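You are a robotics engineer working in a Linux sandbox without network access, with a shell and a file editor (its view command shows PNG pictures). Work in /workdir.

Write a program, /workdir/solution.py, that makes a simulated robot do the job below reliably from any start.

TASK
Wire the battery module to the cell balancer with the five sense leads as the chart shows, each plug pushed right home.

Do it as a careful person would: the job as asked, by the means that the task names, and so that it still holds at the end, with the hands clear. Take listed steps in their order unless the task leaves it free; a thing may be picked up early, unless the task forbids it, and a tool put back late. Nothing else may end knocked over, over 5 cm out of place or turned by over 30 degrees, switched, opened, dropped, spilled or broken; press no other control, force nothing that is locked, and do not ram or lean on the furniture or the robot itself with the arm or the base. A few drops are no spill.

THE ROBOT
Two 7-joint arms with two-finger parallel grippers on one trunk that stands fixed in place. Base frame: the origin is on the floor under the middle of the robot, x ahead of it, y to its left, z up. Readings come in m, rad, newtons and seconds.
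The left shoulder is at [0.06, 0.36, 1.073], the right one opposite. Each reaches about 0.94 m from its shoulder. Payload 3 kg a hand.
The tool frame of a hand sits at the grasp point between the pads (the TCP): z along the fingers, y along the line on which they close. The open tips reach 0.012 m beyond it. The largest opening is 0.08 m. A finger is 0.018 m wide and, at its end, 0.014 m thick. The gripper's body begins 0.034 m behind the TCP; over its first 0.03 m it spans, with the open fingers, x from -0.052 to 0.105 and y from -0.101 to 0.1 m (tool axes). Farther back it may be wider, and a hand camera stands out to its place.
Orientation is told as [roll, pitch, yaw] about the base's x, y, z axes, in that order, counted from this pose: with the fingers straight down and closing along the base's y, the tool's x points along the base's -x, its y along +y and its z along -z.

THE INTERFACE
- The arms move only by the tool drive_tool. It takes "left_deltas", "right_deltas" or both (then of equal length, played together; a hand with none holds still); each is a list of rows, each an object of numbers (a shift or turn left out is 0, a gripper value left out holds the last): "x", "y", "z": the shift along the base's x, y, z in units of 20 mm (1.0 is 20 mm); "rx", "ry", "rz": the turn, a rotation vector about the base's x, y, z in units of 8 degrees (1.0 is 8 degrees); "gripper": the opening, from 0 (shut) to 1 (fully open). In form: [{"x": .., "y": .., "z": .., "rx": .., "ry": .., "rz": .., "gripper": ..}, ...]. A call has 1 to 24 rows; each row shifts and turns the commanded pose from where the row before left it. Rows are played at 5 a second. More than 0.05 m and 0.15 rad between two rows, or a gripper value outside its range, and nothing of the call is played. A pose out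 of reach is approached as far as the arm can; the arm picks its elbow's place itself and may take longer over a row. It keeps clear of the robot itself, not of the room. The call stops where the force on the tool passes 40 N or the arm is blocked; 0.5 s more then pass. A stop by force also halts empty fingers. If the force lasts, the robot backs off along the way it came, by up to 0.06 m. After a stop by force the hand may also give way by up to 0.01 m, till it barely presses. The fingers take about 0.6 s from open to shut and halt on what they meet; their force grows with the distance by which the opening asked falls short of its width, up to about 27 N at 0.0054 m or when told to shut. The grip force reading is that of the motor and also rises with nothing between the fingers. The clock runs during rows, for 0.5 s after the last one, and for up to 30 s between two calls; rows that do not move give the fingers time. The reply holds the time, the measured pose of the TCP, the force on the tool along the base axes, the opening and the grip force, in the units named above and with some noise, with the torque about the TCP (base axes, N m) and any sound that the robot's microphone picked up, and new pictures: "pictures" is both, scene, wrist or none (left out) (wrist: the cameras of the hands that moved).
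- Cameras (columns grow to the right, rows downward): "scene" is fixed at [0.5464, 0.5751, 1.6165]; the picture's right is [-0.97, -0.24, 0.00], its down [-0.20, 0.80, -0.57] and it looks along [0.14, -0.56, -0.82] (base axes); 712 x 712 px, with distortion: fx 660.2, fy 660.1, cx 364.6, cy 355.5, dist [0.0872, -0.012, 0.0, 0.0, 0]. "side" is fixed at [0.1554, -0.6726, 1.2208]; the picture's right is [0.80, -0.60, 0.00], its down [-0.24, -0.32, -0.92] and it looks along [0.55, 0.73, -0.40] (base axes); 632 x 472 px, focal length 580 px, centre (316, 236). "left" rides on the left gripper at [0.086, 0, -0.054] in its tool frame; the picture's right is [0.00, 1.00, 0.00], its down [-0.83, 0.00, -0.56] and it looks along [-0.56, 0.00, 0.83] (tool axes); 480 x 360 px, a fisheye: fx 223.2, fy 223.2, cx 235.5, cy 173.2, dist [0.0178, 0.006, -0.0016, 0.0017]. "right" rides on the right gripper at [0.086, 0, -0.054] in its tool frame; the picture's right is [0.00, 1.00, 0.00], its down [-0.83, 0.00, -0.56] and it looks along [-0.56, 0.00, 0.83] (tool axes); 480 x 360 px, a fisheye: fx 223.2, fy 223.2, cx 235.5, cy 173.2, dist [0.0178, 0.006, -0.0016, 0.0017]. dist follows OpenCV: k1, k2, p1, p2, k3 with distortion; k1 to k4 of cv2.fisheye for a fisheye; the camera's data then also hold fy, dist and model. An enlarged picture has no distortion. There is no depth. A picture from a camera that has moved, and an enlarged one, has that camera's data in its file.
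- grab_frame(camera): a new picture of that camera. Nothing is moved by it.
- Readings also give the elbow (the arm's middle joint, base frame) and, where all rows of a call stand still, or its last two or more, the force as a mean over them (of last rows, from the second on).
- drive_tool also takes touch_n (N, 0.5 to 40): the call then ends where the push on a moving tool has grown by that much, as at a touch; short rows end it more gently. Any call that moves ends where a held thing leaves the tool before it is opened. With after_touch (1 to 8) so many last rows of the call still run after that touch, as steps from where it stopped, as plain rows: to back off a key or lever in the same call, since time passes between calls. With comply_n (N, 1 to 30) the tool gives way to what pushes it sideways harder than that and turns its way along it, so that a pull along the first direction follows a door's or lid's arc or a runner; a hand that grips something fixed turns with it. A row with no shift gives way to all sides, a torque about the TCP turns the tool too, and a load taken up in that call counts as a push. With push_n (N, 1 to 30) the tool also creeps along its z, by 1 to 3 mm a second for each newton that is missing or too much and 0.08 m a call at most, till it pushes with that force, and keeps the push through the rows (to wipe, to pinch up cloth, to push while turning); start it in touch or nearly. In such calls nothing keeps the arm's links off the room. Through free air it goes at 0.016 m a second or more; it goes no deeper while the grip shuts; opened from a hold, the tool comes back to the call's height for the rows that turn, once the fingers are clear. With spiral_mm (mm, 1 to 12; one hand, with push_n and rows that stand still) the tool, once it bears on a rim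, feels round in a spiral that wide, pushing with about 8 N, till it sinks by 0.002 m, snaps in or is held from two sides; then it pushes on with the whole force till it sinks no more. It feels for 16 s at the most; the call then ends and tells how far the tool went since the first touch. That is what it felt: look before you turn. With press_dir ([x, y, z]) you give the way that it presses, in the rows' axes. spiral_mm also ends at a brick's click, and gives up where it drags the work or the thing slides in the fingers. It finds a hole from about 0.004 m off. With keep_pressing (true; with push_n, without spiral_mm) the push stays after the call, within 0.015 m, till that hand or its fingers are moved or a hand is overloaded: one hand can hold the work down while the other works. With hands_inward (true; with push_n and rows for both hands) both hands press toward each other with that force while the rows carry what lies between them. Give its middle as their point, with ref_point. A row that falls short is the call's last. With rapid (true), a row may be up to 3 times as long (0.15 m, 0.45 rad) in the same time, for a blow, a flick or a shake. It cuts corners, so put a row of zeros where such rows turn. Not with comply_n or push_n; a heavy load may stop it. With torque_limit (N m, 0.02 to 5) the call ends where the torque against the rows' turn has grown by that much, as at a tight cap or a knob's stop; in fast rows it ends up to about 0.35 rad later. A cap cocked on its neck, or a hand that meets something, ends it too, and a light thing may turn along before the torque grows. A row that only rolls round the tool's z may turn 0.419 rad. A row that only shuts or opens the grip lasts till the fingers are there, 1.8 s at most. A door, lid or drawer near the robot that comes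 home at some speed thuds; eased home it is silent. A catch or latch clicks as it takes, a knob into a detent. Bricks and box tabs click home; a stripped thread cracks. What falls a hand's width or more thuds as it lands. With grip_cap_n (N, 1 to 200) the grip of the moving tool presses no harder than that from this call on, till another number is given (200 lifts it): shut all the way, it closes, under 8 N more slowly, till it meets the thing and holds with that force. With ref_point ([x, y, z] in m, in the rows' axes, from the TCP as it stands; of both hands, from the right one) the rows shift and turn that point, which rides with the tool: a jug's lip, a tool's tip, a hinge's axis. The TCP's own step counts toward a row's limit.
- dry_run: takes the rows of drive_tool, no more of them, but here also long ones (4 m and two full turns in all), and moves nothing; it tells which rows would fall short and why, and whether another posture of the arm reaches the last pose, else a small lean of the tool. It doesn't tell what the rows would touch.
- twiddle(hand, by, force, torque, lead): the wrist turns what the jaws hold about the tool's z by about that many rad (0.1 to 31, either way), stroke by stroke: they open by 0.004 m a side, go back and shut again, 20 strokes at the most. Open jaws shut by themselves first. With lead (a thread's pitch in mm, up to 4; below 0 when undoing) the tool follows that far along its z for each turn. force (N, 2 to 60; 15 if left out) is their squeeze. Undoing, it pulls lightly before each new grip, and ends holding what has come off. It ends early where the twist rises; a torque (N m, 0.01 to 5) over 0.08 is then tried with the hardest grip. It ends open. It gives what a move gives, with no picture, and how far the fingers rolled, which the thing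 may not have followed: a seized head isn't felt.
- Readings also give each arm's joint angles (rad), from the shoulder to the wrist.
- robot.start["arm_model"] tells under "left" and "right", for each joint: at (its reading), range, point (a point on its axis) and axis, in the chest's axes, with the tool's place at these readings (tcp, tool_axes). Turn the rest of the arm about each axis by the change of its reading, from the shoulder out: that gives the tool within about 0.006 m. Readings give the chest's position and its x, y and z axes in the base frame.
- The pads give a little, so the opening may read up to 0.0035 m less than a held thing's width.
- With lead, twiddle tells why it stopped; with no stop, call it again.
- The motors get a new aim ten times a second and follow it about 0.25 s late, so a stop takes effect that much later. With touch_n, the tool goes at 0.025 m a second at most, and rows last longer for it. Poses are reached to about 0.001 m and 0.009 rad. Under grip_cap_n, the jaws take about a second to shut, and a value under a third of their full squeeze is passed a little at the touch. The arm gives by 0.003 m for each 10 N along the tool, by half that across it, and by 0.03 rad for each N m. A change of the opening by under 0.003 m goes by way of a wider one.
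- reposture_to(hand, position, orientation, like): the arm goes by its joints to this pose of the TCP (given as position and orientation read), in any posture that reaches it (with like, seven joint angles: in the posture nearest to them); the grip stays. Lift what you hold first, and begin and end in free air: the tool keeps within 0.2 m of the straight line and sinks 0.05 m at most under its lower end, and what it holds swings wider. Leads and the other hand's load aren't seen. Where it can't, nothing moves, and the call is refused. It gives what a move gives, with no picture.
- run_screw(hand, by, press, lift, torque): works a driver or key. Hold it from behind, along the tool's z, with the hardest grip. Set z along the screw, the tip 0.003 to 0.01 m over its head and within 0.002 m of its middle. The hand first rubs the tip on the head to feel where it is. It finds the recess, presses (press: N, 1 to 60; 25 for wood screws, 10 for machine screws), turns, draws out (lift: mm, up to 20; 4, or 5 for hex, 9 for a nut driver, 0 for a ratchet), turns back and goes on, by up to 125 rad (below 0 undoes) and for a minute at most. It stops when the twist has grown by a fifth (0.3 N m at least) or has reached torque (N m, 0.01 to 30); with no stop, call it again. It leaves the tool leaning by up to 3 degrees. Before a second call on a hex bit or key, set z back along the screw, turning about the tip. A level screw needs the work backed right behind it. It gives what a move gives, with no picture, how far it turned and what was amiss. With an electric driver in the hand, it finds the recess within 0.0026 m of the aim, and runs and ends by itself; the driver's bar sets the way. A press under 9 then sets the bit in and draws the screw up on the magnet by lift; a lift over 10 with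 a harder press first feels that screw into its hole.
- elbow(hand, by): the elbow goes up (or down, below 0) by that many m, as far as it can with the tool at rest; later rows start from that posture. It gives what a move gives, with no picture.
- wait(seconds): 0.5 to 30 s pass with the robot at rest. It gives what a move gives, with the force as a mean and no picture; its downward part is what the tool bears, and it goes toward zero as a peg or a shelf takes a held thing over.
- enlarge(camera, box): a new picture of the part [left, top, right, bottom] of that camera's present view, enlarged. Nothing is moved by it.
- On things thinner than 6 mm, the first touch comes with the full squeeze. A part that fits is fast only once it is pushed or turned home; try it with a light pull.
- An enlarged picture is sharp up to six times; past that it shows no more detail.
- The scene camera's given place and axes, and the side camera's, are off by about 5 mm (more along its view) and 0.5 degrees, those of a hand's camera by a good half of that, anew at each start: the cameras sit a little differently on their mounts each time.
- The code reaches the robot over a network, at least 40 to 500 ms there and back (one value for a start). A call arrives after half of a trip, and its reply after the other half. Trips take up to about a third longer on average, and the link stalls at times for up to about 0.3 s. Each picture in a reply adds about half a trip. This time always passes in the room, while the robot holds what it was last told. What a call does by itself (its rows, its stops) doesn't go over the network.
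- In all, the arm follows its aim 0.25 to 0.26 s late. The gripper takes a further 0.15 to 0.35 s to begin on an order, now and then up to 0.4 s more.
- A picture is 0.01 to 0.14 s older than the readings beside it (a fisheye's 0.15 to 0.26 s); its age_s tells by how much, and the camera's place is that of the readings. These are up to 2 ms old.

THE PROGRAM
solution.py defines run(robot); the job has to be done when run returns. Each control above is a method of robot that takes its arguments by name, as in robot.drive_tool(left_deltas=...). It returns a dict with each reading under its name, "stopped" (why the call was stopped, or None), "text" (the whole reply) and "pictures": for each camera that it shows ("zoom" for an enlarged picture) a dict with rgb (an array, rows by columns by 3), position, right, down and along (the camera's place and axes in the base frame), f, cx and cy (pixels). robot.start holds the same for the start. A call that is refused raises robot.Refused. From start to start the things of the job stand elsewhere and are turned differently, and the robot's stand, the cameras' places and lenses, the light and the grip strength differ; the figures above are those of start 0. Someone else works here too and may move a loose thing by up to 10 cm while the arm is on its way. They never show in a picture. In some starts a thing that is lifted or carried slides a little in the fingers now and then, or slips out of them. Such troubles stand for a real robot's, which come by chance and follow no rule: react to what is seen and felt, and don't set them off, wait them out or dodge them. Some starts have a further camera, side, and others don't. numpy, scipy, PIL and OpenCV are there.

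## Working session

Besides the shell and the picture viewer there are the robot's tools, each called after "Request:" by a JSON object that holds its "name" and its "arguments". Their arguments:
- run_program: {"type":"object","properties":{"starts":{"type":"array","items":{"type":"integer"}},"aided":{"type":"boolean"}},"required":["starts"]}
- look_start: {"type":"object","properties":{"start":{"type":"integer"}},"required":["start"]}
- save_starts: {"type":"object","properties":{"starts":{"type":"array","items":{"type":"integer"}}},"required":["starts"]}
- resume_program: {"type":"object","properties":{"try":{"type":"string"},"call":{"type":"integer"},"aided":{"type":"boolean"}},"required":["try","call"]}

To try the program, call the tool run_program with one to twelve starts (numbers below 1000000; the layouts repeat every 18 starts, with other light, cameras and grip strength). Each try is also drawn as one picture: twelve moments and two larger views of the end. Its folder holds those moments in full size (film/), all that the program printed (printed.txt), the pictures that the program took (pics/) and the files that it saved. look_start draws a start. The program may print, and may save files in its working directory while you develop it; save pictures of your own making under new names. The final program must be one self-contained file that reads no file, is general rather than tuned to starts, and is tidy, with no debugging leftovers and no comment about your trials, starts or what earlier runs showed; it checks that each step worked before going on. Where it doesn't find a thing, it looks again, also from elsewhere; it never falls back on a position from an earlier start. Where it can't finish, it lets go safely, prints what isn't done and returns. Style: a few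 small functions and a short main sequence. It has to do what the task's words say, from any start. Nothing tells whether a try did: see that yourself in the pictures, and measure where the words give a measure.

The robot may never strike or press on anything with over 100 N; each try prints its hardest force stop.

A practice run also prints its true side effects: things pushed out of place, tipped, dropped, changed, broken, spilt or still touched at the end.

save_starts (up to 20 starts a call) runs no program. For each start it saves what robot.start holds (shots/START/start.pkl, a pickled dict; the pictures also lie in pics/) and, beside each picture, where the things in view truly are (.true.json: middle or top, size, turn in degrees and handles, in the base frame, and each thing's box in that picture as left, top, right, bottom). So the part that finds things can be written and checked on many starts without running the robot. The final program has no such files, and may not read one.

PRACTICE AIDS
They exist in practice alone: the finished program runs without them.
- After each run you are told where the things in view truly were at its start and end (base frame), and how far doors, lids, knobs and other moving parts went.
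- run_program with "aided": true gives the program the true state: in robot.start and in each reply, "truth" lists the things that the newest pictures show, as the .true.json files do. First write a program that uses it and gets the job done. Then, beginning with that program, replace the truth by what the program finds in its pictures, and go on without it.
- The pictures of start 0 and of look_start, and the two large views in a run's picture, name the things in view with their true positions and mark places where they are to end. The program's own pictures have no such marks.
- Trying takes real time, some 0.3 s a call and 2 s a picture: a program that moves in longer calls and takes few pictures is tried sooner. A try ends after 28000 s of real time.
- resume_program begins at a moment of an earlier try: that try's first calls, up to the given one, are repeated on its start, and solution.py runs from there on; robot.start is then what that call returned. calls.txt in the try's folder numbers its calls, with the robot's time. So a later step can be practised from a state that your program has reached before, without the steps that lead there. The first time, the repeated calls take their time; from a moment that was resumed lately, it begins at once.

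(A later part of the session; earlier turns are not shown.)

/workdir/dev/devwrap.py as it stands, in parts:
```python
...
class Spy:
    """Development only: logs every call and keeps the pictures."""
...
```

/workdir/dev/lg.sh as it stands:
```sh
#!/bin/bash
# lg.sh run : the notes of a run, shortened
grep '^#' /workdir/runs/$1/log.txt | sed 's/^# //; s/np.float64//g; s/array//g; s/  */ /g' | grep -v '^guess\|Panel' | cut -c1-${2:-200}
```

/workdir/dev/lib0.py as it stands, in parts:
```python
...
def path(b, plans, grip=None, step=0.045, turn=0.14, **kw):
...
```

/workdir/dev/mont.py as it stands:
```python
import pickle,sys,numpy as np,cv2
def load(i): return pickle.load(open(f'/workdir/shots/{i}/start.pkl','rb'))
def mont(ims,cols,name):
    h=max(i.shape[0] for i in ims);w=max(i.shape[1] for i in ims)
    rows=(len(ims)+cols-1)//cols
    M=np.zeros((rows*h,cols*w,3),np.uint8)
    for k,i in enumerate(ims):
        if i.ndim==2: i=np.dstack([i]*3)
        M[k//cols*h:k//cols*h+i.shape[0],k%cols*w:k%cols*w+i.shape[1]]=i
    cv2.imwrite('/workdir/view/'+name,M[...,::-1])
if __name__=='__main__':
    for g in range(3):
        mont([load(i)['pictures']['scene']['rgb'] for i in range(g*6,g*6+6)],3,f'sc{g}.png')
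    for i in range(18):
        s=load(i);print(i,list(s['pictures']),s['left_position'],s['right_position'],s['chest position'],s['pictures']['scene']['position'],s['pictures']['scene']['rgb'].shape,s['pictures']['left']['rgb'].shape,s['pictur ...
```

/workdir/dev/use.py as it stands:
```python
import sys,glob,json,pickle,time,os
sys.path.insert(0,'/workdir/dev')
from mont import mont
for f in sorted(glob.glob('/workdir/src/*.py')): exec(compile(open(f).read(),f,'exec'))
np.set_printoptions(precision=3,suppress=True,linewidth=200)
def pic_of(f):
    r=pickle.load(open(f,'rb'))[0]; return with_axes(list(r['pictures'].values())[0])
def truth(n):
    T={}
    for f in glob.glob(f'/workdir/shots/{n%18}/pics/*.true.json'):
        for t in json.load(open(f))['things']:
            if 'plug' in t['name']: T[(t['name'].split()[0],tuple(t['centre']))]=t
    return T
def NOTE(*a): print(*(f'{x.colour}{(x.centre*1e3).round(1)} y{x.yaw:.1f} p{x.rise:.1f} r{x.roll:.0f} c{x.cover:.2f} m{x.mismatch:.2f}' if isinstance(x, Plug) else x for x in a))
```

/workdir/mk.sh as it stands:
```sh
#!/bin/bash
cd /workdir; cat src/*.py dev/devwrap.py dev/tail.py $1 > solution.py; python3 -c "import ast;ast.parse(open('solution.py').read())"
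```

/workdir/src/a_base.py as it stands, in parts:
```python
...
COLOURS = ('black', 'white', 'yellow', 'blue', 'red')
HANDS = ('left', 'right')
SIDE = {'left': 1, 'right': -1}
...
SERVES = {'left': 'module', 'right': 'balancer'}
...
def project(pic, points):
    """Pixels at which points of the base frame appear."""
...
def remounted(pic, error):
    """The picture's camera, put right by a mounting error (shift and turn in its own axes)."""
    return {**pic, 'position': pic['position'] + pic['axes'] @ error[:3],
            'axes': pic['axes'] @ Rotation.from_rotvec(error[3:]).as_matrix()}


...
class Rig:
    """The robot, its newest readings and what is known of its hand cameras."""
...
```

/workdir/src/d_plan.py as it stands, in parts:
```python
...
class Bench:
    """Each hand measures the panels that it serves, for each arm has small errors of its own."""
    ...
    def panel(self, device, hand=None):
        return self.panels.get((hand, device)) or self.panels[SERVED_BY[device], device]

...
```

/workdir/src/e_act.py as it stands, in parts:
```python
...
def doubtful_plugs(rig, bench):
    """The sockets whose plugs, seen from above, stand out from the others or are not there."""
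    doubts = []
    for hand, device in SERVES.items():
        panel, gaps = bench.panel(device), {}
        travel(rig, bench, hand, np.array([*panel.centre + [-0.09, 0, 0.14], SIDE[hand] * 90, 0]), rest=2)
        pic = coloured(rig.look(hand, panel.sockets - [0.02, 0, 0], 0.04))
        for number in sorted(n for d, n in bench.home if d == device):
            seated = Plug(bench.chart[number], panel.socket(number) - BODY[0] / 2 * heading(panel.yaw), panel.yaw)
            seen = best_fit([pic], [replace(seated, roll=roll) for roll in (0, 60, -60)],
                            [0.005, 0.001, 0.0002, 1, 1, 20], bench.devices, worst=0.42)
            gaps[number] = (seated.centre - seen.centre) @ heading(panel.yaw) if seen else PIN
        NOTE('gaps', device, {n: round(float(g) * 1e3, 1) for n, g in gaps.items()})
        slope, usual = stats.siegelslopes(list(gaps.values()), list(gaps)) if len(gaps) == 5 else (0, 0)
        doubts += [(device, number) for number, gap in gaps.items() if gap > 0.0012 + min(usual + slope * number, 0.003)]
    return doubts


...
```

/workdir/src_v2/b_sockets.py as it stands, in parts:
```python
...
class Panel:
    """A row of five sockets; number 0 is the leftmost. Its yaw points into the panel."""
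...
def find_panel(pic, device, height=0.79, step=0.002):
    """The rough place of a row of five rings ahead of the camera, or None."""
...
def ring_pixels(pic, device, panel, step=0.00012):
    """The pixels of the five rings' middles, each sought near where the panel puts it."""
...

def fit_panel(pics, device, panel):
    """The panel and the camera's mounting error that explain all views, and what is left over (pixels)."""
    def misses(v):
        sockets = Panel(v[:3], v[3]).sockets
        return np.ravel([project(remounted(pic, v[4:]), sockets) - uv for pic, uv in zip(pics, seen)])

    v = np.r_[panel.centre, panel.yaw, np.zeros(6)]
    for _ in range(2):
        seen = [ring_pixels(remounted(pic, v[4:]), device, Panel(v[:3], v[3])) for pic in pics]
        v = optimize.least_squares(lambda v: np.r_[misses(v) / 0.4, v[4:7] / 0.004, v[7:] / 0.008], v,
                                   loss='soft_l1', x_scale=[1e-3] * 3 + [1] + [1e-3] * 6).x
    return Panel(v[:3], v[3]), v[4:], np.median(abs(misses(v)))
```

```bash
cd /workdir/dev && cat > t29.py <<'EOF'
from use import *
import re
YM=pickle.load(open('ym.pkl','rb'))
def views(run,hand):
    d='/workdir/runs/'+run; L=open(d+'/log.txt').read().split('\n')
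    ns=[int(l.split()[0]) for l in L if f'enlarge {hand}' in l][:3]
    return [pic_of(f'{d}/p{n:03d}.pkl') for n in ns]
if __name__=='__main__':
  for run,hand in [a.split(':') for a in sys.argv[1:]]:
    dev=SERVES[hand]; n=int(run.split('start')[1]); P=Panel(np.array([.773,YM[n%18]-0.3*(dev=='balancer'),.79]),0.)
    pics=views(run,hand); seen=[ring_pixels(p,dev,P) for p in pics]; print(run,hand)
    def fit(sel,fs=False):
        def m(v): return np.ravel([project({**remounted(pics[i],v[:6]),'f':pics[i]['f']*(1+v[6]*fs)},P.sockets)-seen[i] for i in sel])
        v=optimize.least_squares(lambda v:np.r_[m(v)/0.1,v[:3]/.004,v[3:]/.008],np.zeros(7),x_scale=1e-3).x
        print(' ',sel,(v*1e3).round(1),'rms',np.std(m(v)).round(2))
    for sel in ([0],[1],[2],[0,1],[0,2],[1,2],[0,1,2]): fit(sel)
    fit([0,1,2],True)
EOF
python3 t29.py 015_start87:left 015_start87:right 015_start94:left 014_start72:right; grep -n -m12 '' ../runs/015_start87/calls.txt | cut -c1-200
```

```text
015_start87 left
  [0] [ 2.4 -1.3 -1.7  2.9 -1.   5.5  0. ] rms 0.05
  [1] [ 3.  -0.1 -1.9  0.3 -1.7  1.8  0. ] rms 0.08
  [2] [ 4.  -0.1 -1.7 -0.  -4.2  2.5  0. ] rms 0.04
  [0, 1] [ 2.4  1.5 -1.8 10.5 -0.8 -0.7  0. ] rms 1.59
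  [0, 2] [  1.6  -7.9  -0.2 -25.5   3.6   9.    0. ] rms 1.05
  [1, 2] [ 2.2 -0.3 -1.8 -0.5  1.5  1.8  0. ] rms 0.13
  [0, 1, 2] [ 1.3 -2.3 -1.1 -5.9  3.7 -0.4  0. ] rms 1.5
  [0, 1, 2] [ 1.2 -2.2 -0.3 -5.6  4.  -0.4 -3.3] rms 1.5
015_start87 right
  [0] [ 1.  -1.5 -4.2  2.  -2.1  0.2  0. ] rms 0.05
  [1] [ 0.5 -1.5 -2.2  0.9 -3.4  2.1  0. ] rms 0.06
  [2] [ 0.7 -1.6 -3.1  1.6 -1.8  1.7  0. ] rms 0.07
  [0, 1] [-2.4 -1.7 -2.2  0.1  9.7  0.3  0. ] rms 0.67
  [0, 2] [ 1.9 -1.8 -4.   1.  -5.8  0.5  0. ] rms 0.24
  [1, 2] [-2.  -0.8 -2.8  3.8  6.6  0.9  0. ] rms 0.19
  [0, 1, 2] [-0.9 -1.3 -2.5  2.1  3.7  0.3  0. ] rms 0.61
  [0, 1, 2] [ -0.4  -0.9   1.8   3.6   1.9   0.4 -18. ] rms 0.56
015_start94 left
  [0] [ 0.8 -1.6 -1.3  1.9 -2.3  3.2  0. ] rms 0.06
  [1] [ 0.6 -1.1 -1.5  1.4 -1.1 -0.   0. ] rms 0.1
  [2] [ 0.5 -2.1 -2.   2.4 -1.1  1.4  0. ] rms 0.05
  [0, 1] [ 0.7 -0.  -1.6  7.1 -2.1  0.3  0. ] rms 0.5
  [0, 2] [-0.2  0.5 -2.4 10.9  0.8  0.3  0. ] rms 0.19
  [1, 2] [ 1.4  2.7 -2.3 17.7 -3.8  3.9  0. ] rms 0.26
  [0, 1, 2] [ 0.8  1.4 -2.  13.3 -2.2  1.   0. ] rms 0.5
  [0, 1, 2] [  0.4   1.5   1.   14.3  -0.9   0.9 -12.2] rms 0.47
014_start72 right
  [0] [-37.4  -9.8  39.4 -80.3 163.9  27.1   0. ] rms 6.38
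  [1] [ 1.   3.1 -2.3 -4.  -0.8 -0.3  0. ] rms 0.06
  [2] [ 1.3  3.6 -2.9 -4.8 -4.1 -0.4  0. ] rms 0.05
  [0, 1] [ 13.6 -12.9   8.7 -71.8 -42.   39.7   0. ] rms 5.87
  [0, 2] [  2.1  -8.9   8.3 -49.7  -1.6  19.8   0. ] rms 6.49
  [1, 2] [  3.3   0.6  -2.  -14.2  -9.5   1.9   0. ] rms 0.37
  [0, 1, 2] [  7.7  -5.9   4.2 -38.1 -20.6  26.4   0. ] rms 5.55
  [0, 1, 2] [  10.4   -1.9   34.1  -24.6  -35.3   28.6 -125. ] rms 5.21
1:1 1.8 s drive_tool
2:2 1.9 s grab_frame
3:3 2.3 s grab_frame
4:4 4.7 s drive_tool
5:5 4.8 s enlarge
6:6 4.9 s enlarge
7:7 7.5 s drive_tool
8:8 7.6 s enlarge
9:9 7.7 s enlarge
10:10 9.5 s drive_tool
11:11 9.6 s enlarge
12:12 9.7 s enlarge
```

```bash
cd /workdir/dev && cat > t30.py <<'EOF'
from t29 import *
C=[]
for f in sorted(glob.glob('/workdir/runs/0*/log.txt')):
    run=f.split('/')[3]; n=int(run.split('start')[1]); txt=open(f).read()
    for hand in HANDS:
        dev=SERVES[hand]; g=re.search(rf'# {hand} {dev} Panel\(centre=array\(\[(.*?)\]\), yaw=(?:np.float64\()?(.*?)\)+ \[(.*?)\] (\S+)',txt)
        if not g or not os.path.exists(f'/workdir/runs/{run}/p005.pkl'): continue
        P=Panel(np.array(g[1].split(','),float),float(g[2])); E=np.array(g[3].split(),float)/1e3
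        pics=views(run,hand); seen=[ring_pixels(remounted(p,E),dev,P) for p in pics]
        C.append((run,hand,np.array([.773,YM[n%18]-0.3*(dev=='balancer'),.79]),[{k:v for k,v in p.items() if k!='rgb'} for p in pics],seen,P.centre,E))
pickle.dump(C,open('cal.pkl','wb')); print(len(C))
EOF
python3 t30.py; cat > t31.py <<'EOF'
from use import *
C=pickle.load(open('cal.pkl','rb'))
V=[]
for run,hand,t,pics,seen,_,_ in C:
    S=Panel(t,0).sockets; vs=[]
    for p,uv in zip(pics,seen):
        f=optimize.least_squares(lambda v:np.r_[np.ravel(project(remounted(p,v),S)-uv)/0.07,v[:3]/.003,v[3:]/.005],np.zeros(6),x_scale=1e-3,loss='soft_l1')
        vs.append(f.x*1e3)
        r=abs(project(remounted(p,f.x),S)-uv).max()
        if r>0.5: print('bad ring',run,hand,r)
    V.append(vs)
V=np.array(V); print('mount',V.mean(1).mean(0),V.mean(1).std(0)); D=V-V.mean(1,keepdims=True)
for k in range(3): print('view',k,np.median(D[:,k],0),D[:,k].std(0))
def est(pics,seen,t,px,mp,mr,vp,vr):
    def m(v):
        S=Panel(v[:3],v[3]).sockets
        return np.ravel([project(remounted(p,v[4:10]+e),S)-uv for p,uv,e in zip(pics,seen,v[10:].reshape(-1,6))])
    sig=np.r_[mp,[mr]*3,np.tile([vp]*3+[vr]*3,len(pics))]
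    v=np.r_[t+[.002,.002,.002],0,np.zeros(len(sig))]
    return optimize.least_squares(lambda v:np.r_[np.tanh(m(v)/px/3)*3*0+np.arcsinh(m(v)/px),v[4:]/sig],v,x_scale=np.r_[[1e-3]*3,1,sig]).x
print('old',np.array([c[5]-c[2] for c in C]).std(0)*1e3,np.abs([c[5]-c[2] for c in C]).max(0)*1e3)
for par in [(0.1,[.002,.002,.003],.004,.0004,.001),(0.1,[.002,.002,.003],.004,.0002,.001),(0.1,[.0015,.0015,.003],.003,.0004,.0015),(0.1,[.002,.002,.003],.004,.0004,.0003)]:
    A=np.array([est(c[3],c[4],c[2],*par)[:3]-c[2] for c in C])*1e3
    print(par,A.mean(0),A.std(0),abs(A).max(0))
EOF
python3 t31.py
```

```text
64
bad ring 010_start52 right 9.475868904280787
bad ring 011_start48 right 16.75387687608773
bad ring 012_start57 right 21.628160699158713
bad ring 013_start67 right 20.965777492800186
bad ring 014_start72 right 16.60138704954602
bad ring 014_start83 right 16.277607589229717
bad ring 015_start94 right 10.261929721606123
mount [-0.052 -0.378  1.067 -1.241  1.99   1.184] [ 3.731  1.822  5.761  3.922 15.538  3.097]
view 0 [-0.109 -0.175  0.045 -0.515  0.309  0.134] [ 6.79   0.535  8.195  6.71  31.767  1.691]
view 1 [-0.251  0.057 -0.289  0.339  0.146  0.086] [ 3.408  0.341  4.042  3.427 15.844  1.135]
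view 2 [ 0.48   0.176  0.078  0.226 -1.173  0.012] [ 3.422  0.36   4.175  3.366 16.042  0.793]
old [0.88  0.953 1.138] [2.3 3.7 6. ]
(0.1, [0.002, 0.002, 0.003], 0.004, 0.0004, 0.001) [0.144 0.312 0.346] [0.892 0.75  0.785] [2.251 1.897 1.816]
(0.1, [0.002, 0.002, 0.003], 0.004, 0.0002, 0.001) [0.13  0.355 0.369] [0.889 0.746 0.666] [2.26  1.859 1.84 ]
(0.1, [0.0015, 0.0015, 0.003], 0.003, 0.0004, 0.0015) [0.099 0.325 0.4  ] [0.933 0.78  0.945] [2.569 2.029 2.494]
(0.1, [0.002, 0.002, 0.003], 0.004, 0.0004, 0.0003) [0.186 0.233 0.361] [0.887 0.766 0.755] [2.238 1.994 2.02 ]
```

```bash
cd /workdir && python3 - <<'EOF'
p='src/b_sockets.py'; s=open(p).read()
a=s.index('def fit_panel')
s=s[:a]+'''def fit_panel(pics, device, panel):
    """The panel and the camera's mounting error that explain all views, and what is left over (pixels).

    The arm is allowed a slight error of its own in each view.
    """
    def cameras(v):
        return [remounted(pic, v[4:10] + own) for pic, own in zip(pics, v[10:].reshape(-1, 6))]

    def misses(v):
        return np.ravel([project(pic, Panel(v[:3], v[3]).sockets) - uv for pic, uv in zip(cameras(v), seen)])

    spread = np.r_[0.002, 0.002, 0.003, [0.004] * 3, np.tile(np.repeat([0.0003, 0.0008], 3), len(pics))]
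    v = np.r_[panel.centre, panel.yaw, 0 * spread]
    for _ in range(2):
        seen = [ring_pixels(pic, device, Panel(v[:3], v[3])) for pic in cameras(v)]
        v = optimize.least_squares(lambda v: np.r_[np.arcsinh(misses(v) / 0.1), v[4:] / spread], v,
                                   x_scale=np.r_[[0.001] * 3, 1, spread]).x
    return Panel(v[:3], v[3]), v[4:10], np.median(abs(misses(v)))


'''
open(p,'w').write(s)
EOF
cd dev && cat > t32.py <<'EOF'
from t29 import *
from multiprocessing import Pool
def one(a):
    run,hand=a; dev=SERVES[hand]; n=int(run.split('start')[1]); d='/workdir/runs/'+run
    P0=find_panel(pic_of(f'{d}/p00{2+(hand=="right")}.pkl'),dev)
    if not P0: return None
    t0=time.time(); P,E,m=fit_panel(views(run,hand),dev,P0)
    return np.r_[(P.centre-[.773,YM[n%18]-0.3*(dev=='balancer'),.79])*1e3,P.yaw,m,time.time()-t0,E*1e3]
C=[c[:2] for c in pickle.load(open('cal.pkl','rb'))]
cv2.setNumThreads(1)
R=Pool(2).map(one,C); print(sum(r is None for r in R)); A=np.array([r for r in R if r is not None]); print(A.mean(0),A.std(0),abs(A).max(0),sep='\n')
for c,r in zip(C,R):
    if r is not None and (abs(r[:3]).max()>1.8 or r[4]>0.06): print(c,r.round(2))
EOF
python3 t32.py; python3 show.py a.png 2 ../runs/015_start84/p305.pkl ../runs/015_start84/p307.pkl; cat show.py
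```

```text
0
[ 0.167  0.33   0.375  0.135  0.013  0.986  0.794 -0.094 -0.554 -0.535 -1.462 -0.871]
[0.902 0.733 0.698 0.12  0.007 0.171 1.64  1.415 2.843 2.918 2.158 2.659]
[2.262 2.002 1.912 0.359 0.03  1.532 5.673 2.712 6.911 6.525 6.342 6.26 ]
('013_start58', 'right') [ 2.26  0.03  0.14 -0.04  0.01  0.89 -0.84 -1.56 -1.39  1.33  0.53 -2.67]
('014_start72', 'right') [-2.23 -0.13 -0.64 -0.07  0.02  1.06  0.24  1.35 -3.48 -4.65 -1.57  0.27]
('014_start77', 'right') [ 1.34  1.84 -0.16  0.22  0.01  0.71  1.72  0.46 -2.68 -4.99  0.51 -0.7 ]
('015_start85', 'left') [ 0.63 -0.18  1.91  0.07  0.01  1.01 -0.62 -2.61 -0.62  1.89 -2.36  2.57]
('015_start88', 'right') [-1.04  2.    0.72  0.21  0.01  0.97  2.6  -0.85 -2.46 -1.93 -1.68 -5.51]
import sys,pickle,glob
sys.path.insert(0,'/workdir/dev')
from mont import mont
ims=[]
for f in sys.argv[3:]:
    r=pickle.load(open(f,'rb'))[0]
    ims+= [p['rgb'] for p in r['pictures'].values()]
mont(ims,int(sys.argv[2]),sys.argv[1])
```

View /workdir/view/a.png

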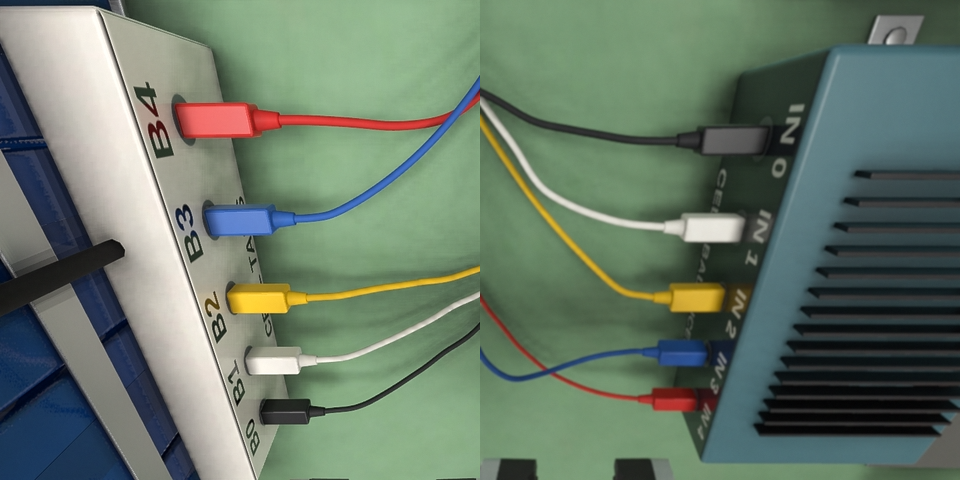

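```bash
cd /workdir/dev && cat > t33.py <<'EOF'
"""history of the true x of plugs that are in sockets"""
from use import *
for run in sys.argv[1:]:
    H={}
    for f in sorted(glob.glob(f'/workdir/runs/{run}/p[0-9]*.pkl')):
        for t in pickle.load(open(f,'rb'))[0].get('truth') or []:
            c=t['centre']
            if 'plug' in t['name'] and c[0]>0.75 and abs(c[2]-0.79)<0.003:
                H.setdefault((t['name'].split()[0],round((c[1]+.005)/.02)),[]).append((int(f[-7:-4]),c[0]))
    for k,v in H.items():
        if min(x for _,x in v)<0.7595: print(run,k,[a for a,b in zip(v,[(0,0)]+v) if a[1]!=b[1]])
EOF
python3 t33.py $(ls ../runs | grep '^01[345]'); sed -n '309,335p' ../runs/015_start84/log.txt | cut -c1-330 | sed 's/ q \[[^]]*\]//'
```

```text
013_start71 ('white', 6) [(226, 0.76), (241, 0.759)]
015_start84 ('blue', 0) [(247, 0.76), (270, 0.758)]
015_start86 ('red', -8) [(247, 0.76), (266, 0.759)]
# STEP ('balancer', 3) plug_in right (0, 18.0, -0.005)
229 444.9 drive r 17 [0.5238, -0.1577, 0.8686] [-0.1, -10.3, -85.1] F [0.5, -0.2, -1.0] w 0.022
230 enlarge right [238, 56, 373, 192]
231 447.2 drive r 6 [0.5833, -0.1531, 0.8393] [-0.1, -18.1, -85.2] F [-0.2, 0.0, -0.3] w 0.022
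232 enlarge right [152, 43, 322, 214]
# fit blue[ 582.6 -158.7  747.5] y-85.5 p-1.1 r1 c0.00 m0.10
# guess blue[ 583.3 -159.1  746.8] y-85.4 p-0.1 r2 c0.00 m0.10
# true [([0.583, -0.162, 0.747], -176.0, 90)]
233 449.5 drive r 3 [0.5822, -0.1548, 0.7776] [-0.1, -17.2, -85.3] F [0.1, 0.1, -0.5] w 0.022
234 450.6 drive r 2 [0.5826, -0.1528, 0.7761] [-0.1, -17.2, -85.3] F [-1.2, 0.2, 0.5] w 0.022
235 451.7 drive r 2 [0.5818, -0.154, 0.7755] [0.2, -16.6, -85.9] F [-0.8, -0.2, 0.5] w 0.022
236 453.1 drive r 1 [0.5826, -0.1534, 0.7579] [0.2, -16.6, -85.9] F [0.3, 0.5, 0.7] w 0.022
237 454.6 drive r 1 [0.5826, -0.1534, 0.758] [0.2, -16.6, -85.9] F [1.0, 0.1, 0.4] w 0.0112
238 455.7 drive r 2 [0.5812, -0.1416, 0.8184] [0.2, -16.6, -85.9] F [-0.1, -0.8, -0.1] w 0.0112
239 459.2 drive r 14 [0.6361, -0.0139, 0.8394] [0.1, 12.1, -0.7] F [0.5, -0.1, -1.0] w 0.0112
240 enlarge right [157, 159, 321, 323]
# held  seen [-0.   0.   1.7] -0.5 true [(array([ 1.4, -0.1,  1.1]), np.float64(1.1))]
241 461.4 drive r 6 [0.7254, -0.0131, 0.7991] [0.4, -18.2, -0.6] F [0.2, -0.5, 0.4] w 0.0112
242 466.8 drive r 2 [0.7516, -0.0142, 0.8013] [-0.9, -16.4, -0.7] F [-3.1, -1.0, 0.6] w 0.0112 the right tool went since the first touch: [0.0136, -0.0015, 0.0025] heard: snap stopped in row 2 (right hand): it sank and bears again, or is held from two sides; the commanded pose is now the me
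# depth [-2.0181  0.6569  1.5123 -0.7081 -2.0891] True
243 468.4 drive r 1 [0.7516, -0.0142, 0.8013] [-0.9, -16.4, -0.7] F [0.4, -0.8, 0.7] w 0.0223
244 469.7 drive r 2 [0.7519, -0.0154, 0.8506] [0.0, -16.4, -0.9] F [0.4, 0.1, 1.4] w 0.0223
245 471.6 drive l 6 [0.591, 0.4222, 0.9334] [-0.1, -9.9, 0.3] F [0.6, 0.6, -0.5] w 0.0221
246 473.8 drive r 7 [0.5952, -0.0721, 0.9266] [0.1, -9.9, -0.3] F [-0.5, 0.4, 0.2] w 0.0223
247 grab_frame left None
248 grab_frame right None
249 478.8 drive l 6 [0.6888, 0.3438, 0.9902] [0.1, 14.3, -0.1] F [-0.9, -0.8, -0.1] w 0.0221
```

```bash
cd /workdir/dev && sed -n '336,385p' ../runs/015_start84/log.txt | grep -v 'fit\|grab' | cut -c1-260 | sed 's/ q \[[^]]*\]//' | tail -28; python3 - <<'EOF'
import pickle,glob
for f in sorted(glob.glob('/workdir/runs/015_start84/p2[4-9]*.pkl'))+sorted(glob.glob('/workdir/runs/015_start84/p3*.pkl')):
    print(f[-7:-4],[(t['centre'],t['yaw'],t.get('tilt')) for t in pickle.load(open(f,'rb'))[0].get('truth') or [] if t['name']=='blue plug' and t['centre'][1]<0.1],end=' | ')
EOF
python3 show.py a.png 3 ../runs/015_start84/p2{48,58,60,68,70}.pkl 2>&1 | tail -1; ls ../runs/015_start84/p2[5-7]*
```

```text
262 502.0 drive r 6 [0.6348, 0.025, 0.8399] [0.1, 12.0, -0.2] F [0.0, 0.8, -0.6] w 0.0128
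263 enlarge right [157, 159, 321, 323]
# held  seen [0.  0.  2.1] -6.2 true [(array([0.5, 0. , 1.1]), np.float64(-5.0))]
264 504.4 drive r 7 [0.7249, 0.0269, 0.7998] [0.3, -24.1, -0.2] F [0.2, 0.4, -0.2] w 0.0127
265 517.7 drive r 2 [0.7512, 0.0244, 0.8004] [-0.9, -22.4, 1.8] F [-1.3, -0.6, -0.5] w 0.0127 the right tool went since the first touch: [0.0065, -0.0012, 0.0016] heard: snap stopped in row 2 (right hand): it sank and bea
# depth [-1.6482 -0.7464  1.5672  1.706  -1.8018] True
266 523.4 drive r 1 [0.7512, 0.0244, 0.8005] [-0.9, -22.4, 1.8] F [0.7, 0.0, 0.3] w 0.024
267 524.5 drive r 2 [0.7512, 0.0229, 0.8507] [0.3, -22.3, 1.3] F [-1.1, 0.0, -0.9] w 0.024
268 526.3 drive l 5 [0.5921, 0.4248, 0.9296] [0.2, -9.9, 0.0] F [0.4, 0.1, -0.4] w 0.0221
269 528.4 drive r 7 [0.5945, -0.0755, 0.9287] [0.0, -10.0, 0.0] F [-0.2, -0.5, -0.6] w 0.024
# ends b0(135,-130,-91)ch/0.23
# STEP ('balancer', 0) shift right (-15, -32, 0.011)
272 537.9 drive r 18 [0.5791, -0.0197, 0.8677] [0.0, 39.6, -106.0] F [0.0, 0.2, 0.0] w 0.0292
273 enlarge right [235, 152, 354, 271]
274 540.2 drive r 6 [0.6361, -0.0352, 0.8383] [0.1, 31.7, -105.8] F [0.0, -1.0, -1.2] w 0.0292
275 enlarge right [162, 130, 307, 274]
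# guess black[637.1 -24.5 746.8] y-90.9 p0.3 r-0 c0.23 m0.19
# true [([0.638, -0.026, 0.747], 178.0, 90)]
276 543.6 drive r 3 [0.6352, -0.0334, 0.7749] [0.0, 30.5, -107.1] F [0.2, -0.6, -0.2] w 0.0292
277 544.7 drive r 2 [0.6357, -0.0335, 0.7776] [0.0, 30.5, -107.1] F [-1.3, 0.8, 0.3] w 0.0289
278 546.1 drive r 1 [0.6361, -0.0337, 0.7603] [0.1, 30.5, -107.6] F [0.3, -0.1, 1.2] w 0.0295
279 547.4 drive r 1 [0.6353, -0.0331, 0.7607] [0.2, 30.6, -107.6] F [-0.1, 0.0, 2.4] w 0.011
280 548.7 drive r 2 [0.635, -0.0204, 0.8187] [0.1, 30.5, -107.6] F [0.3, 0.0, 0.1] w 0.0109
281 551.0 drive r 5 [0.5909, -0.0154, 0.7793] [0.1, 31.8, -95.2] F [0.3, -1.2, 0.6] w 0.0109
282 552.8 drive r 1 [0.5915, -0.0166, 0.7607] [0.0, 31.8, -95.3] F [0.6, 0.1, 0.6] w 0.0109 stopped in row 1 (right hand): the force on the tool changed by as much as was asked; the commanded pose now lies on the row's li
283 554.6 drive r 1 [0.5915, -0.0166, 0.7606] [0.0, 31.8, -95.3] F [1.4, 0.6, -0.6] w 0.0221
284 555.7 drive r 2 [0.59, -0.0171, 0.8099] [0.0, 31.8, -95.3] F [0.3, -0.6, -0.2] w 0.0221
285 559.5 drive r 15 [0.5932, -0.0733, 0.9298] [-0.2, -9.9, 0.2] F [-0.5, 0.0, 0.7] w 0.0221
240 [([0.638, -0.014, 0.826], -91.0, 61)] | 247 [([0.76, -0.015, 0.79], -91.0, 90)] | 248 [([0.76, -0.015, 0.79], -91.0, 90)] | 251 [([0.76, -0.015, 0.79], -91.0, 90)] | 252 [([0.76, -0.015, 0.79], -91.0, 90)] | 255 [([0.76, -0.015, 0.79], -91.0, 90)] | 257 [([0.76, -0.015, 0.79], -91.0, 90)] | 263 [([0.76, -0.015, 0.79], -91.0, 89)] | 270 [([0.758, -0.015, 0.79], -90.0, 91)] | 271 [([0.758, -0.015, 0.79], -90.0, 91)] | 273 [([0.758, -0.015, 0.79], -90.0, 91)] | 275 [([0.758, -0.015, 0.79], -90.0, 91)] | 286 [([0.758, -0.015, 0.79], -90.0, 91)] | 287 [([0.758, -0.015, 0.79], -90.0, 91)] | 290 [([0.758, -0.015, 0.79], -90.0, 91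)] | 292 [([0.758, -0.015, 0.79], -90.0, 91)] | 299 [([0.758, -0.015, 0.79], -90.0, 91)] | 305 [([0.758, -0.015, 0.79], -90.0, 91)] | 307 [([0.758, -0.015, 0.79], -90.0, 91)] | FileNotFoundError: [Errno 2] No such file or directory: '../runs/015_start84/p258.pkl'
../runs/015_start84/p251.pkl
../runs/015_start84/p252.pkl
../runs/015_start84/p255.pkl
../runs/015_start84/p257.pkl
../runs/015_start84/p263.pkl
../runs/015_start84/p270.pkl
../runs/015_start84/p271.pkl
../runs/015_start84/p273.pkl
../runs/015_start84/p275.pkl
```

```bash
cd /workdir && cat dev/e8.py dev/e7.py | head -50; tail -12 runs/015_start84/calls.txt; tail -12 runs/015_start84/log.txt | cut -c1-120; grep Panel runs/015_start84/log.txt
```

```text
def run(robot):
    robot = Spy(robot); rig = Rig(robot)
    rig.move({h: [[0.59, 0.12 + SIDE[h] * 0.2, 0.93, 0, 10]] for h in HANDS}, rest=1, opening=OPENING)
    panels = {h: find_panel(rig.look(h), h) for h in HANDS}
    robot.note(panels)
    pics = {h: [] for h in HANDS}
    for back, out, up, yaw, tilt in [(0.10, 0.07, 0.095, -35, 18), (0.10, -0.035, 0.095, 25, 18), (0.06, 0.0, 0.17, 0, -10)]:
        rig.move({h: [[*(panels[h].centre + [-back, SIDE[h] * out, up]), SIDE[h] * yaw, tilt]] for h in HANDS}, rest=2)
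        for h in HANDS: pics[h].append(rig.look(h, panels[h].sockets, 0.025))
    for h in HANDS:
        panels[h], rig.error[h], left = fit_panel(pics[h], h, panels[h])
        print(h[0], panels[h].centre, round(panels[h].yaw, 2), round(left, 2), end=' ')
    pickle.dump((panels['left'].__dict__, panels['right'].__dict__, rig.error), open('cal.pkl', 'wb'))
    rig.move({'right': [[0.62, panels['right'].centre[1] - 0.03, 1.08, 0, 28]], 'left': [[0.59, panels['left'].centre[1] + 0.1, 0.93, 0, 10]]}, rest=1)
    rig.look('right', [[1.03, panels['right'].centre[1], 0.9]], 0.3)
    rig.move({'right': [[0.59, panels['right'].centre[1] - 0.1, 0.93, 0, 10]]}, rest=1)
    for h in HANDS: rig.look(h)
def run(robot):
    robot = Spy(robot); rig = Rig(robot)
    rig.move({h: [[0.59, 0.12 + SIDE[h] * 0.2, 0.93, 0, 15]] for h in HANDS}, rest=1, opening=OPENING)
    panels = {h: find_panel(rig.look(h), h) for h in HANDS}
    robot.note(panels)
    pics = {h: [] for h in HANDS}
    for back, out, up, yaw, tilt in [(0.11, 0.07, 0.07, -35, 25), (0.11, -0.03, 0.06, 20, 20), (0.13, 0.0, 0.14, 0, 55)]:
        rig.move({h: [[*(panels[h].centre + [-back, SIDE[h] * out, up]), SIDE[h] * yaw, tilt]] for h in HANDS}, rest=2)
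        for h in HANDS: pics[h].append(rig.look(h, panels[h].sockets, 0.025))
    rig.look('right'); rig.look('right', [[1.04, panels['right'].centre[1], 0.93]], 0.3)
    for h in HANDS:
        panels[h], rig.error[h], left = fit_panel(pics[h], h, panels[h])
        print(h, panels[h], rig.error[h] * 1e3, left)
    pickle.dump((panels['left'].__dict__, panels['right'].__dict__, rig.error), open('cal.pkl', 'wb'))
    rig.move({h: [[0.59, panels[h].centre[1] + SIDE[h] * 0.1, 0.93, 0, 15]] for h in HANDS}, rest=1)
    for h in HANDS: rig.look(h)
302 594.0 s drive_tool
303 595.1 s drive_tool
304 599.7 s drive_tool
305 599.9 s enlarge
306 605.6 s drive_tool
307 605.8 s enlarge
308 609.1 s drive_tool
309 610.1 s drive_tool
310 613.0 s drive_tool
311 614.3 s drive_tool
312 615.4 s drive_tool
313 618.3 s drive_tool
# fit black[758.8 105.  789.8] y-0.2 p0.0 r-1 c0.12 m0.18
# fit white[757.3  65.4 789.8] y-0.4 p0.0 r5 c0.00 m0.14
# fit yellow[757.5  24.9 789.8] y-0.2 p-0.1 r18 c0.00 m0.13
# fit blue[756.4 -14.5 789.8] y-0.4 p0.1 r12 c0.00 m0.12
# fit red[758.3 -54.9 789.8] y-0.2 p0.0 r71 c0.00 m0.12
# gaps balancer {0: 0.4, 1: 1.7, 2: 1.4, 3: 2.3, 4: 0.2}
308 609.1 drive l 1 [0.6837, 0.3256, 0.9293] [0.0, 0.0, 89.9] F [0.0, 0.3, -1.3] w 0.0333 q [0.3, 0.4, -0.3, 1.9, 0.2, 0
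309 610.1 drive l 2 [0.6845, 0.3258, 0.9784] [0.0, 0.0, 89.9] F [-0.6, -1.1, -0.5] w 0.0333 q [0.4, 0.3, -0.3, 1.9, 0.1,
310 613.0 drive l 11 [0.5496, 0.3255, 0.9767] [-0.1, 0.1, 0.1] F [0.0, -0.3, -0.3] w 0.0333 q [0.3, -0.0, -0.2, 2.4, -0.
311 614.3 drive r 1 [0.6847, 0.0267, 0.9315] [0.0, 0.2, -89.6] F [-0.1, 0.7, -0.4] w 0.033 q [0.9, 0.8, -0.5, 1.3, 0.4, 
312 615.4 drive r 2 [0.686, 0.0298, 0.9826] [0.0, 0.2, -89.6] F [0.5, -0.7, -0.5] w 0.033 q [0.9, 0.7, -0.5, 1.3, 0.3, 1
313 618.3 drive r 11 [0.5512, 0.0318, 0.9832] [-0.1, 0.2, 0.4] F [0.7, 0.0, 0.1] w 0.033 q [0.9, 0.3, -0.3, 1.9, 0.1, 1.
# left module Panel(centre=array([0.7726, 0.3245, 0.7908]), yaw=np.float64(0.12472239894649828)) [ 2.2204  1.9461  3.2239 -1.5246 -0.483   4.4787] 0.04833263298858981
# right balancer Panel(centre=array([0.7739, 0.0251, 0.7898]), yaw=np.float64(-0.22196792253210665)) [-2.9203  1.1421  0.249  -2.9005  0.8928  6.5541] 0.10897281508539436
# left balancer Panel(centre=array([0.7727, 0.024 , 0.7906]), yaw=np.float64(-0.041149741281184704)) [ 2.3274  1.2109  4.0923 -4.6663 -1.678   7.7842] 0.1442007965420231
```

```bash
cd /workdir && cat > dev/mkres.py <<'EOF'
"""mkres.py RUN 'body' : extra file that restores what the run knew and then runs body"""
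import sys,re
txt=open(f'/workdir/runs/{sys.argv[1]}/log.txt').read()
out=['def run(robot):','    global SPY','    robot = SPY = Spy(robot)',
"    robot.start = {**robot.wait(seconds=0.5), 'pictures': {h: robot.grab_frame(camera=h)['pictures'][h] for h in HANDS}}",
'    rig, bench = Rig(robot), Bench(chart=list(COLOURS))']
for g in re.finditer(r'# (left|right) (\w+) Panel\(centre=array\(\[(.*?)\]\), yaw=(?:np.float64\()?(.*?)\)+ \[(.*?)\]',txt):
    out.append(f"    bench.panels['{g[1]}','{g[2]}'] = Panel(np.array([{g[3]}]), {g[4]}); rig.error['{g[1]}'] = np.array([{','.join(g[5].split())}]) / 1e3")
    out.append(f"    NOTE('{g[1]}', '{g[2]}', bench.panels['{g[1]}','{g[2]}'], rig.error['{g[1]}'] * 1e3, 0)")
out+=['    '+l for l in sys.argv[2].split('\n')]
open('/workdir/dev/res.py','w').write('\n'.join(out)+'\n')
EOF
python3 - <<'EOF'
p='src/e_act.py'; s=open(p).read()
s=s.replace("np.array([*panel.centre + [-0.09, 0, 0.14], SIDE[hand] * 90, 0]), rest=2)","np.array([*panel.centre + [-0.032, SIDE[hand] * 0.05, 0.175], SIDE[hand] * 90, 0]), rest=2)")
open(p,'w').write(s)
EOF
python3 dev/mkres.py 015_start84 "bench.home = set(product(SHAPES, range(5)))
print(doubtful_plugs(rig, bench))" && ./mk.sh dev/res.py
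```

```text
(no output)
```

Request:
{"name": "resume_program", "arguments": {"try": "015_start84", "call": 303, "aided": true}}

```text
start 84: the program ran to its end; ended at 583 s after 7 calls; force stops 0; side effects: none; picture: runs/016_start84/film.png
truly, at the start (base frame, m): black sense lead middle [0.642, 0.247, 0.742]; black plug middle [0.645, 0.519, 0.747], turned 179.0 degrees; black plug middle [0.638, -0.025, 0.747], turned 179.0 degrees; white sense lead middle [0.578, 0.148, 0.742]; white plug middle [0.583, 0.419, 0.747], turned 179.0 degrees; white plug middle [0.57, -0.123, 0.747], turned 180.0 degrees; yellow sense lead middle [0.714, 0.227, 0.742]; yellow plug middle [0.686, 0.498, 0.747], turned -174.0 degrees; yellow plug middle [0.741, -0.043, 0.747], turned -174.0 degrees; blue sense lead middle [0.58, 0.05, 0.743]; blue plug middle [0.563, 0.318, 0.747], turned 172.0 degrees; blue plug middle [0.582, -0.216, 0.747], turned 165.0 degrees; red sense lead middle [0.685, 0.128, 0.743]; red plug middle [0.607, 0.387, 0.747], turned -151.0 degrees; red plug middle [0.736, -0.139, 0.747], turned -170.0 degrees
truly, at the end (base frame, m): black sense lead middle [0.644, 0.247, 0.758]; black plug middle [0.76, 0.405, 0.79], turned 90.0 degrees; black plug middle [0.76, 0.105, 0.79], turned -90.0 degrees; white sense lead middle [0.638, 0.22, 0.76]; white plug middle [0.76, 0.365, 0.79], turned 90.0 degrees; white plug middle [0.76, 0.065, 0.79], turned -90.0 degrees; yellow sense lead middle [0.644, 0.199, 0.758]; yellow plug middle [0.76, 0.325, 0.79], turned 90.0 degrees; yellow plug middle [0.757, 0.025, 0.79], turned -63.0 degrees; blue sense lead middle [0.651, 0.118, 0.775]; blue plug middle [0.76, 0.285, 0.79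], turned 90.0 degrees; blue plug middle [0.759, -0.015, 0.79], turned -90.0 degrees; red sense lead middle [0.648, 0.1, 0.757]; red plug middle [0.76, 0.245, 0.79], turned 90.0 degrees; red plug middle [0.76, -0.055, 0.79], turned -90.0 degrees; wiring chart middle [1.058, -0.065, 0.902], turned -91.0 degrees
[('balancer', 2)]
```

```bash
cd /workdir && dev/lg.sh 016_start84 | grep 'fit\|gaps'; cd dev; python3 show.py a.png 2 $(ls ../runs/016_start84/p0*.pkl | tail -2)
```

```text
fit black[758.2 404.6 790.8] y0.2 p-0.0 r6 c0.00 m0.10
fit white[757.6 364.6 790.8] y0.2 p0.0 r-0 c0.00 m0.11
fit yellow[757.5 325. 790.8] y0.2 p-0.0 r1 c0.00 m0.11
fit blue[757.7 284.6 790.8] y0.1 p0.0 r-1 c0.00 m0.24
fit red[758.4 243.4 790.8] y0.2 p-0.0 r-47 c0.00 m0.19
gaps module {0: -0.8, 1: -0.1, 2: 0.1, 3: -0.0, 4: -0.6}
fit black[758.1 106.4 789.8] y0.2 p0.1 r10 c0.02 m0.27
fit white[757.6 65.7 789.8] y-0.2 p-0.1 r-5 c0.00 m0.12
fit yellow[754.6 25.8 789.8] y-0.7 p0.0 r11 c0.00 m0.11
fit blue[756.6 -14.1 789.8] y-0.5 p0.1 r10 c0.00 m0.10
fit red[757.7 -54.2 789.8] y-0.5 p0.1 r49 c0.00 m0.10
gaps balancer {0: 1.1, 1: 1.5, 2: 4.3, 3: 2.2, 4: 0.9}
```

View /workdir/view/a.png

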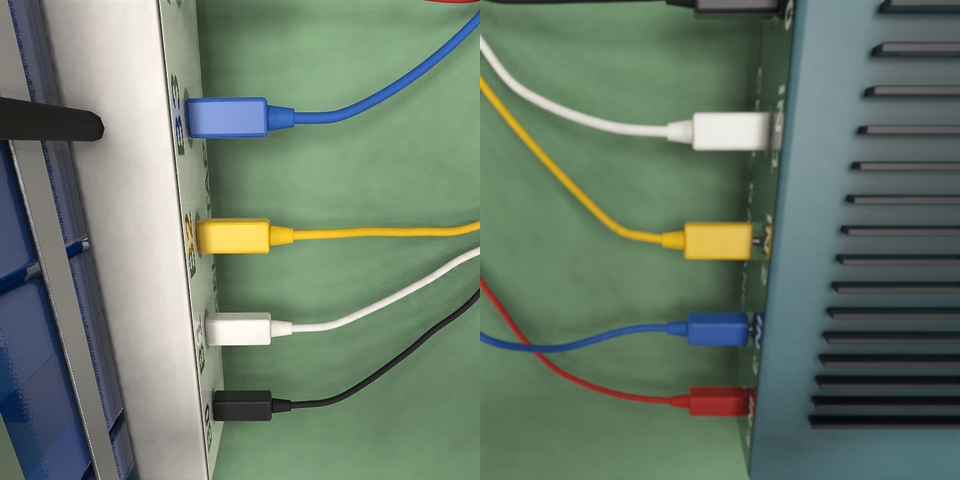

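```bash
cd /workdir && cat > dev/t34.py <<'EOF'
import sys,re
for run in sys.argv[1:]:
    L=open(f'/workdir/runs/{run}/log.txt').read().split('\n'); step=None
    for i,l in enumerate(L):
        if l.startswith('# STEP'): step=l[7:].replace("'",''); a=i
        if l.startswith('# TROUBLE') and 'fingers as' in l:
            ws=[re.match(r'\d+ \S+ drive \w \d+ \[(.*?)\] .* w (\S+)',m) for m in L[a:i]]
            print(run[4:],step,[(round(float(g[1].split(',')[2])-.74,2),round(float(g[2])*1e3)) for g in ws if g][3:])
EOF
python3 dev/t34.py $(ls runs | grep '^01[345]' | grep -v start87)
```

```text
start71 (balancer, 2) plug_in right (15, 18.0, -0.005) () [(0.04, 29), (0.03, 30), (0.02, 11), (0.08, 11), (0.1, 3)]
start74 (module, 0) shift left (-62, 18, -0.004) [(0.03, 50), (0.02, 50), (0.02, 37)]
start81 (balancer, 2) shift right (52, 18, -0.004) [(0.03, 51), (0.02, 50), (0.02, 38)]
start84 (balancer, 2) plug_in right (0, 18.0, -0.005) [(0.04, 28), (0.02, 28), (0.02, 16), (0.08, 16), (0.1, 16)]
start85 (module, 3) plug_in left (0, 18.0, -0.005) [(0.04, 24), (0.04, 24), (0.02, 24), (0.02, 23)]
start86 (balancer, 2) plug_in right (0, 18.0, -0.005) [(0.04, 28), (0.04, 28), (0.02, 28), (0.02, 17), (0.08, 17), (0.1, 17)]
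```

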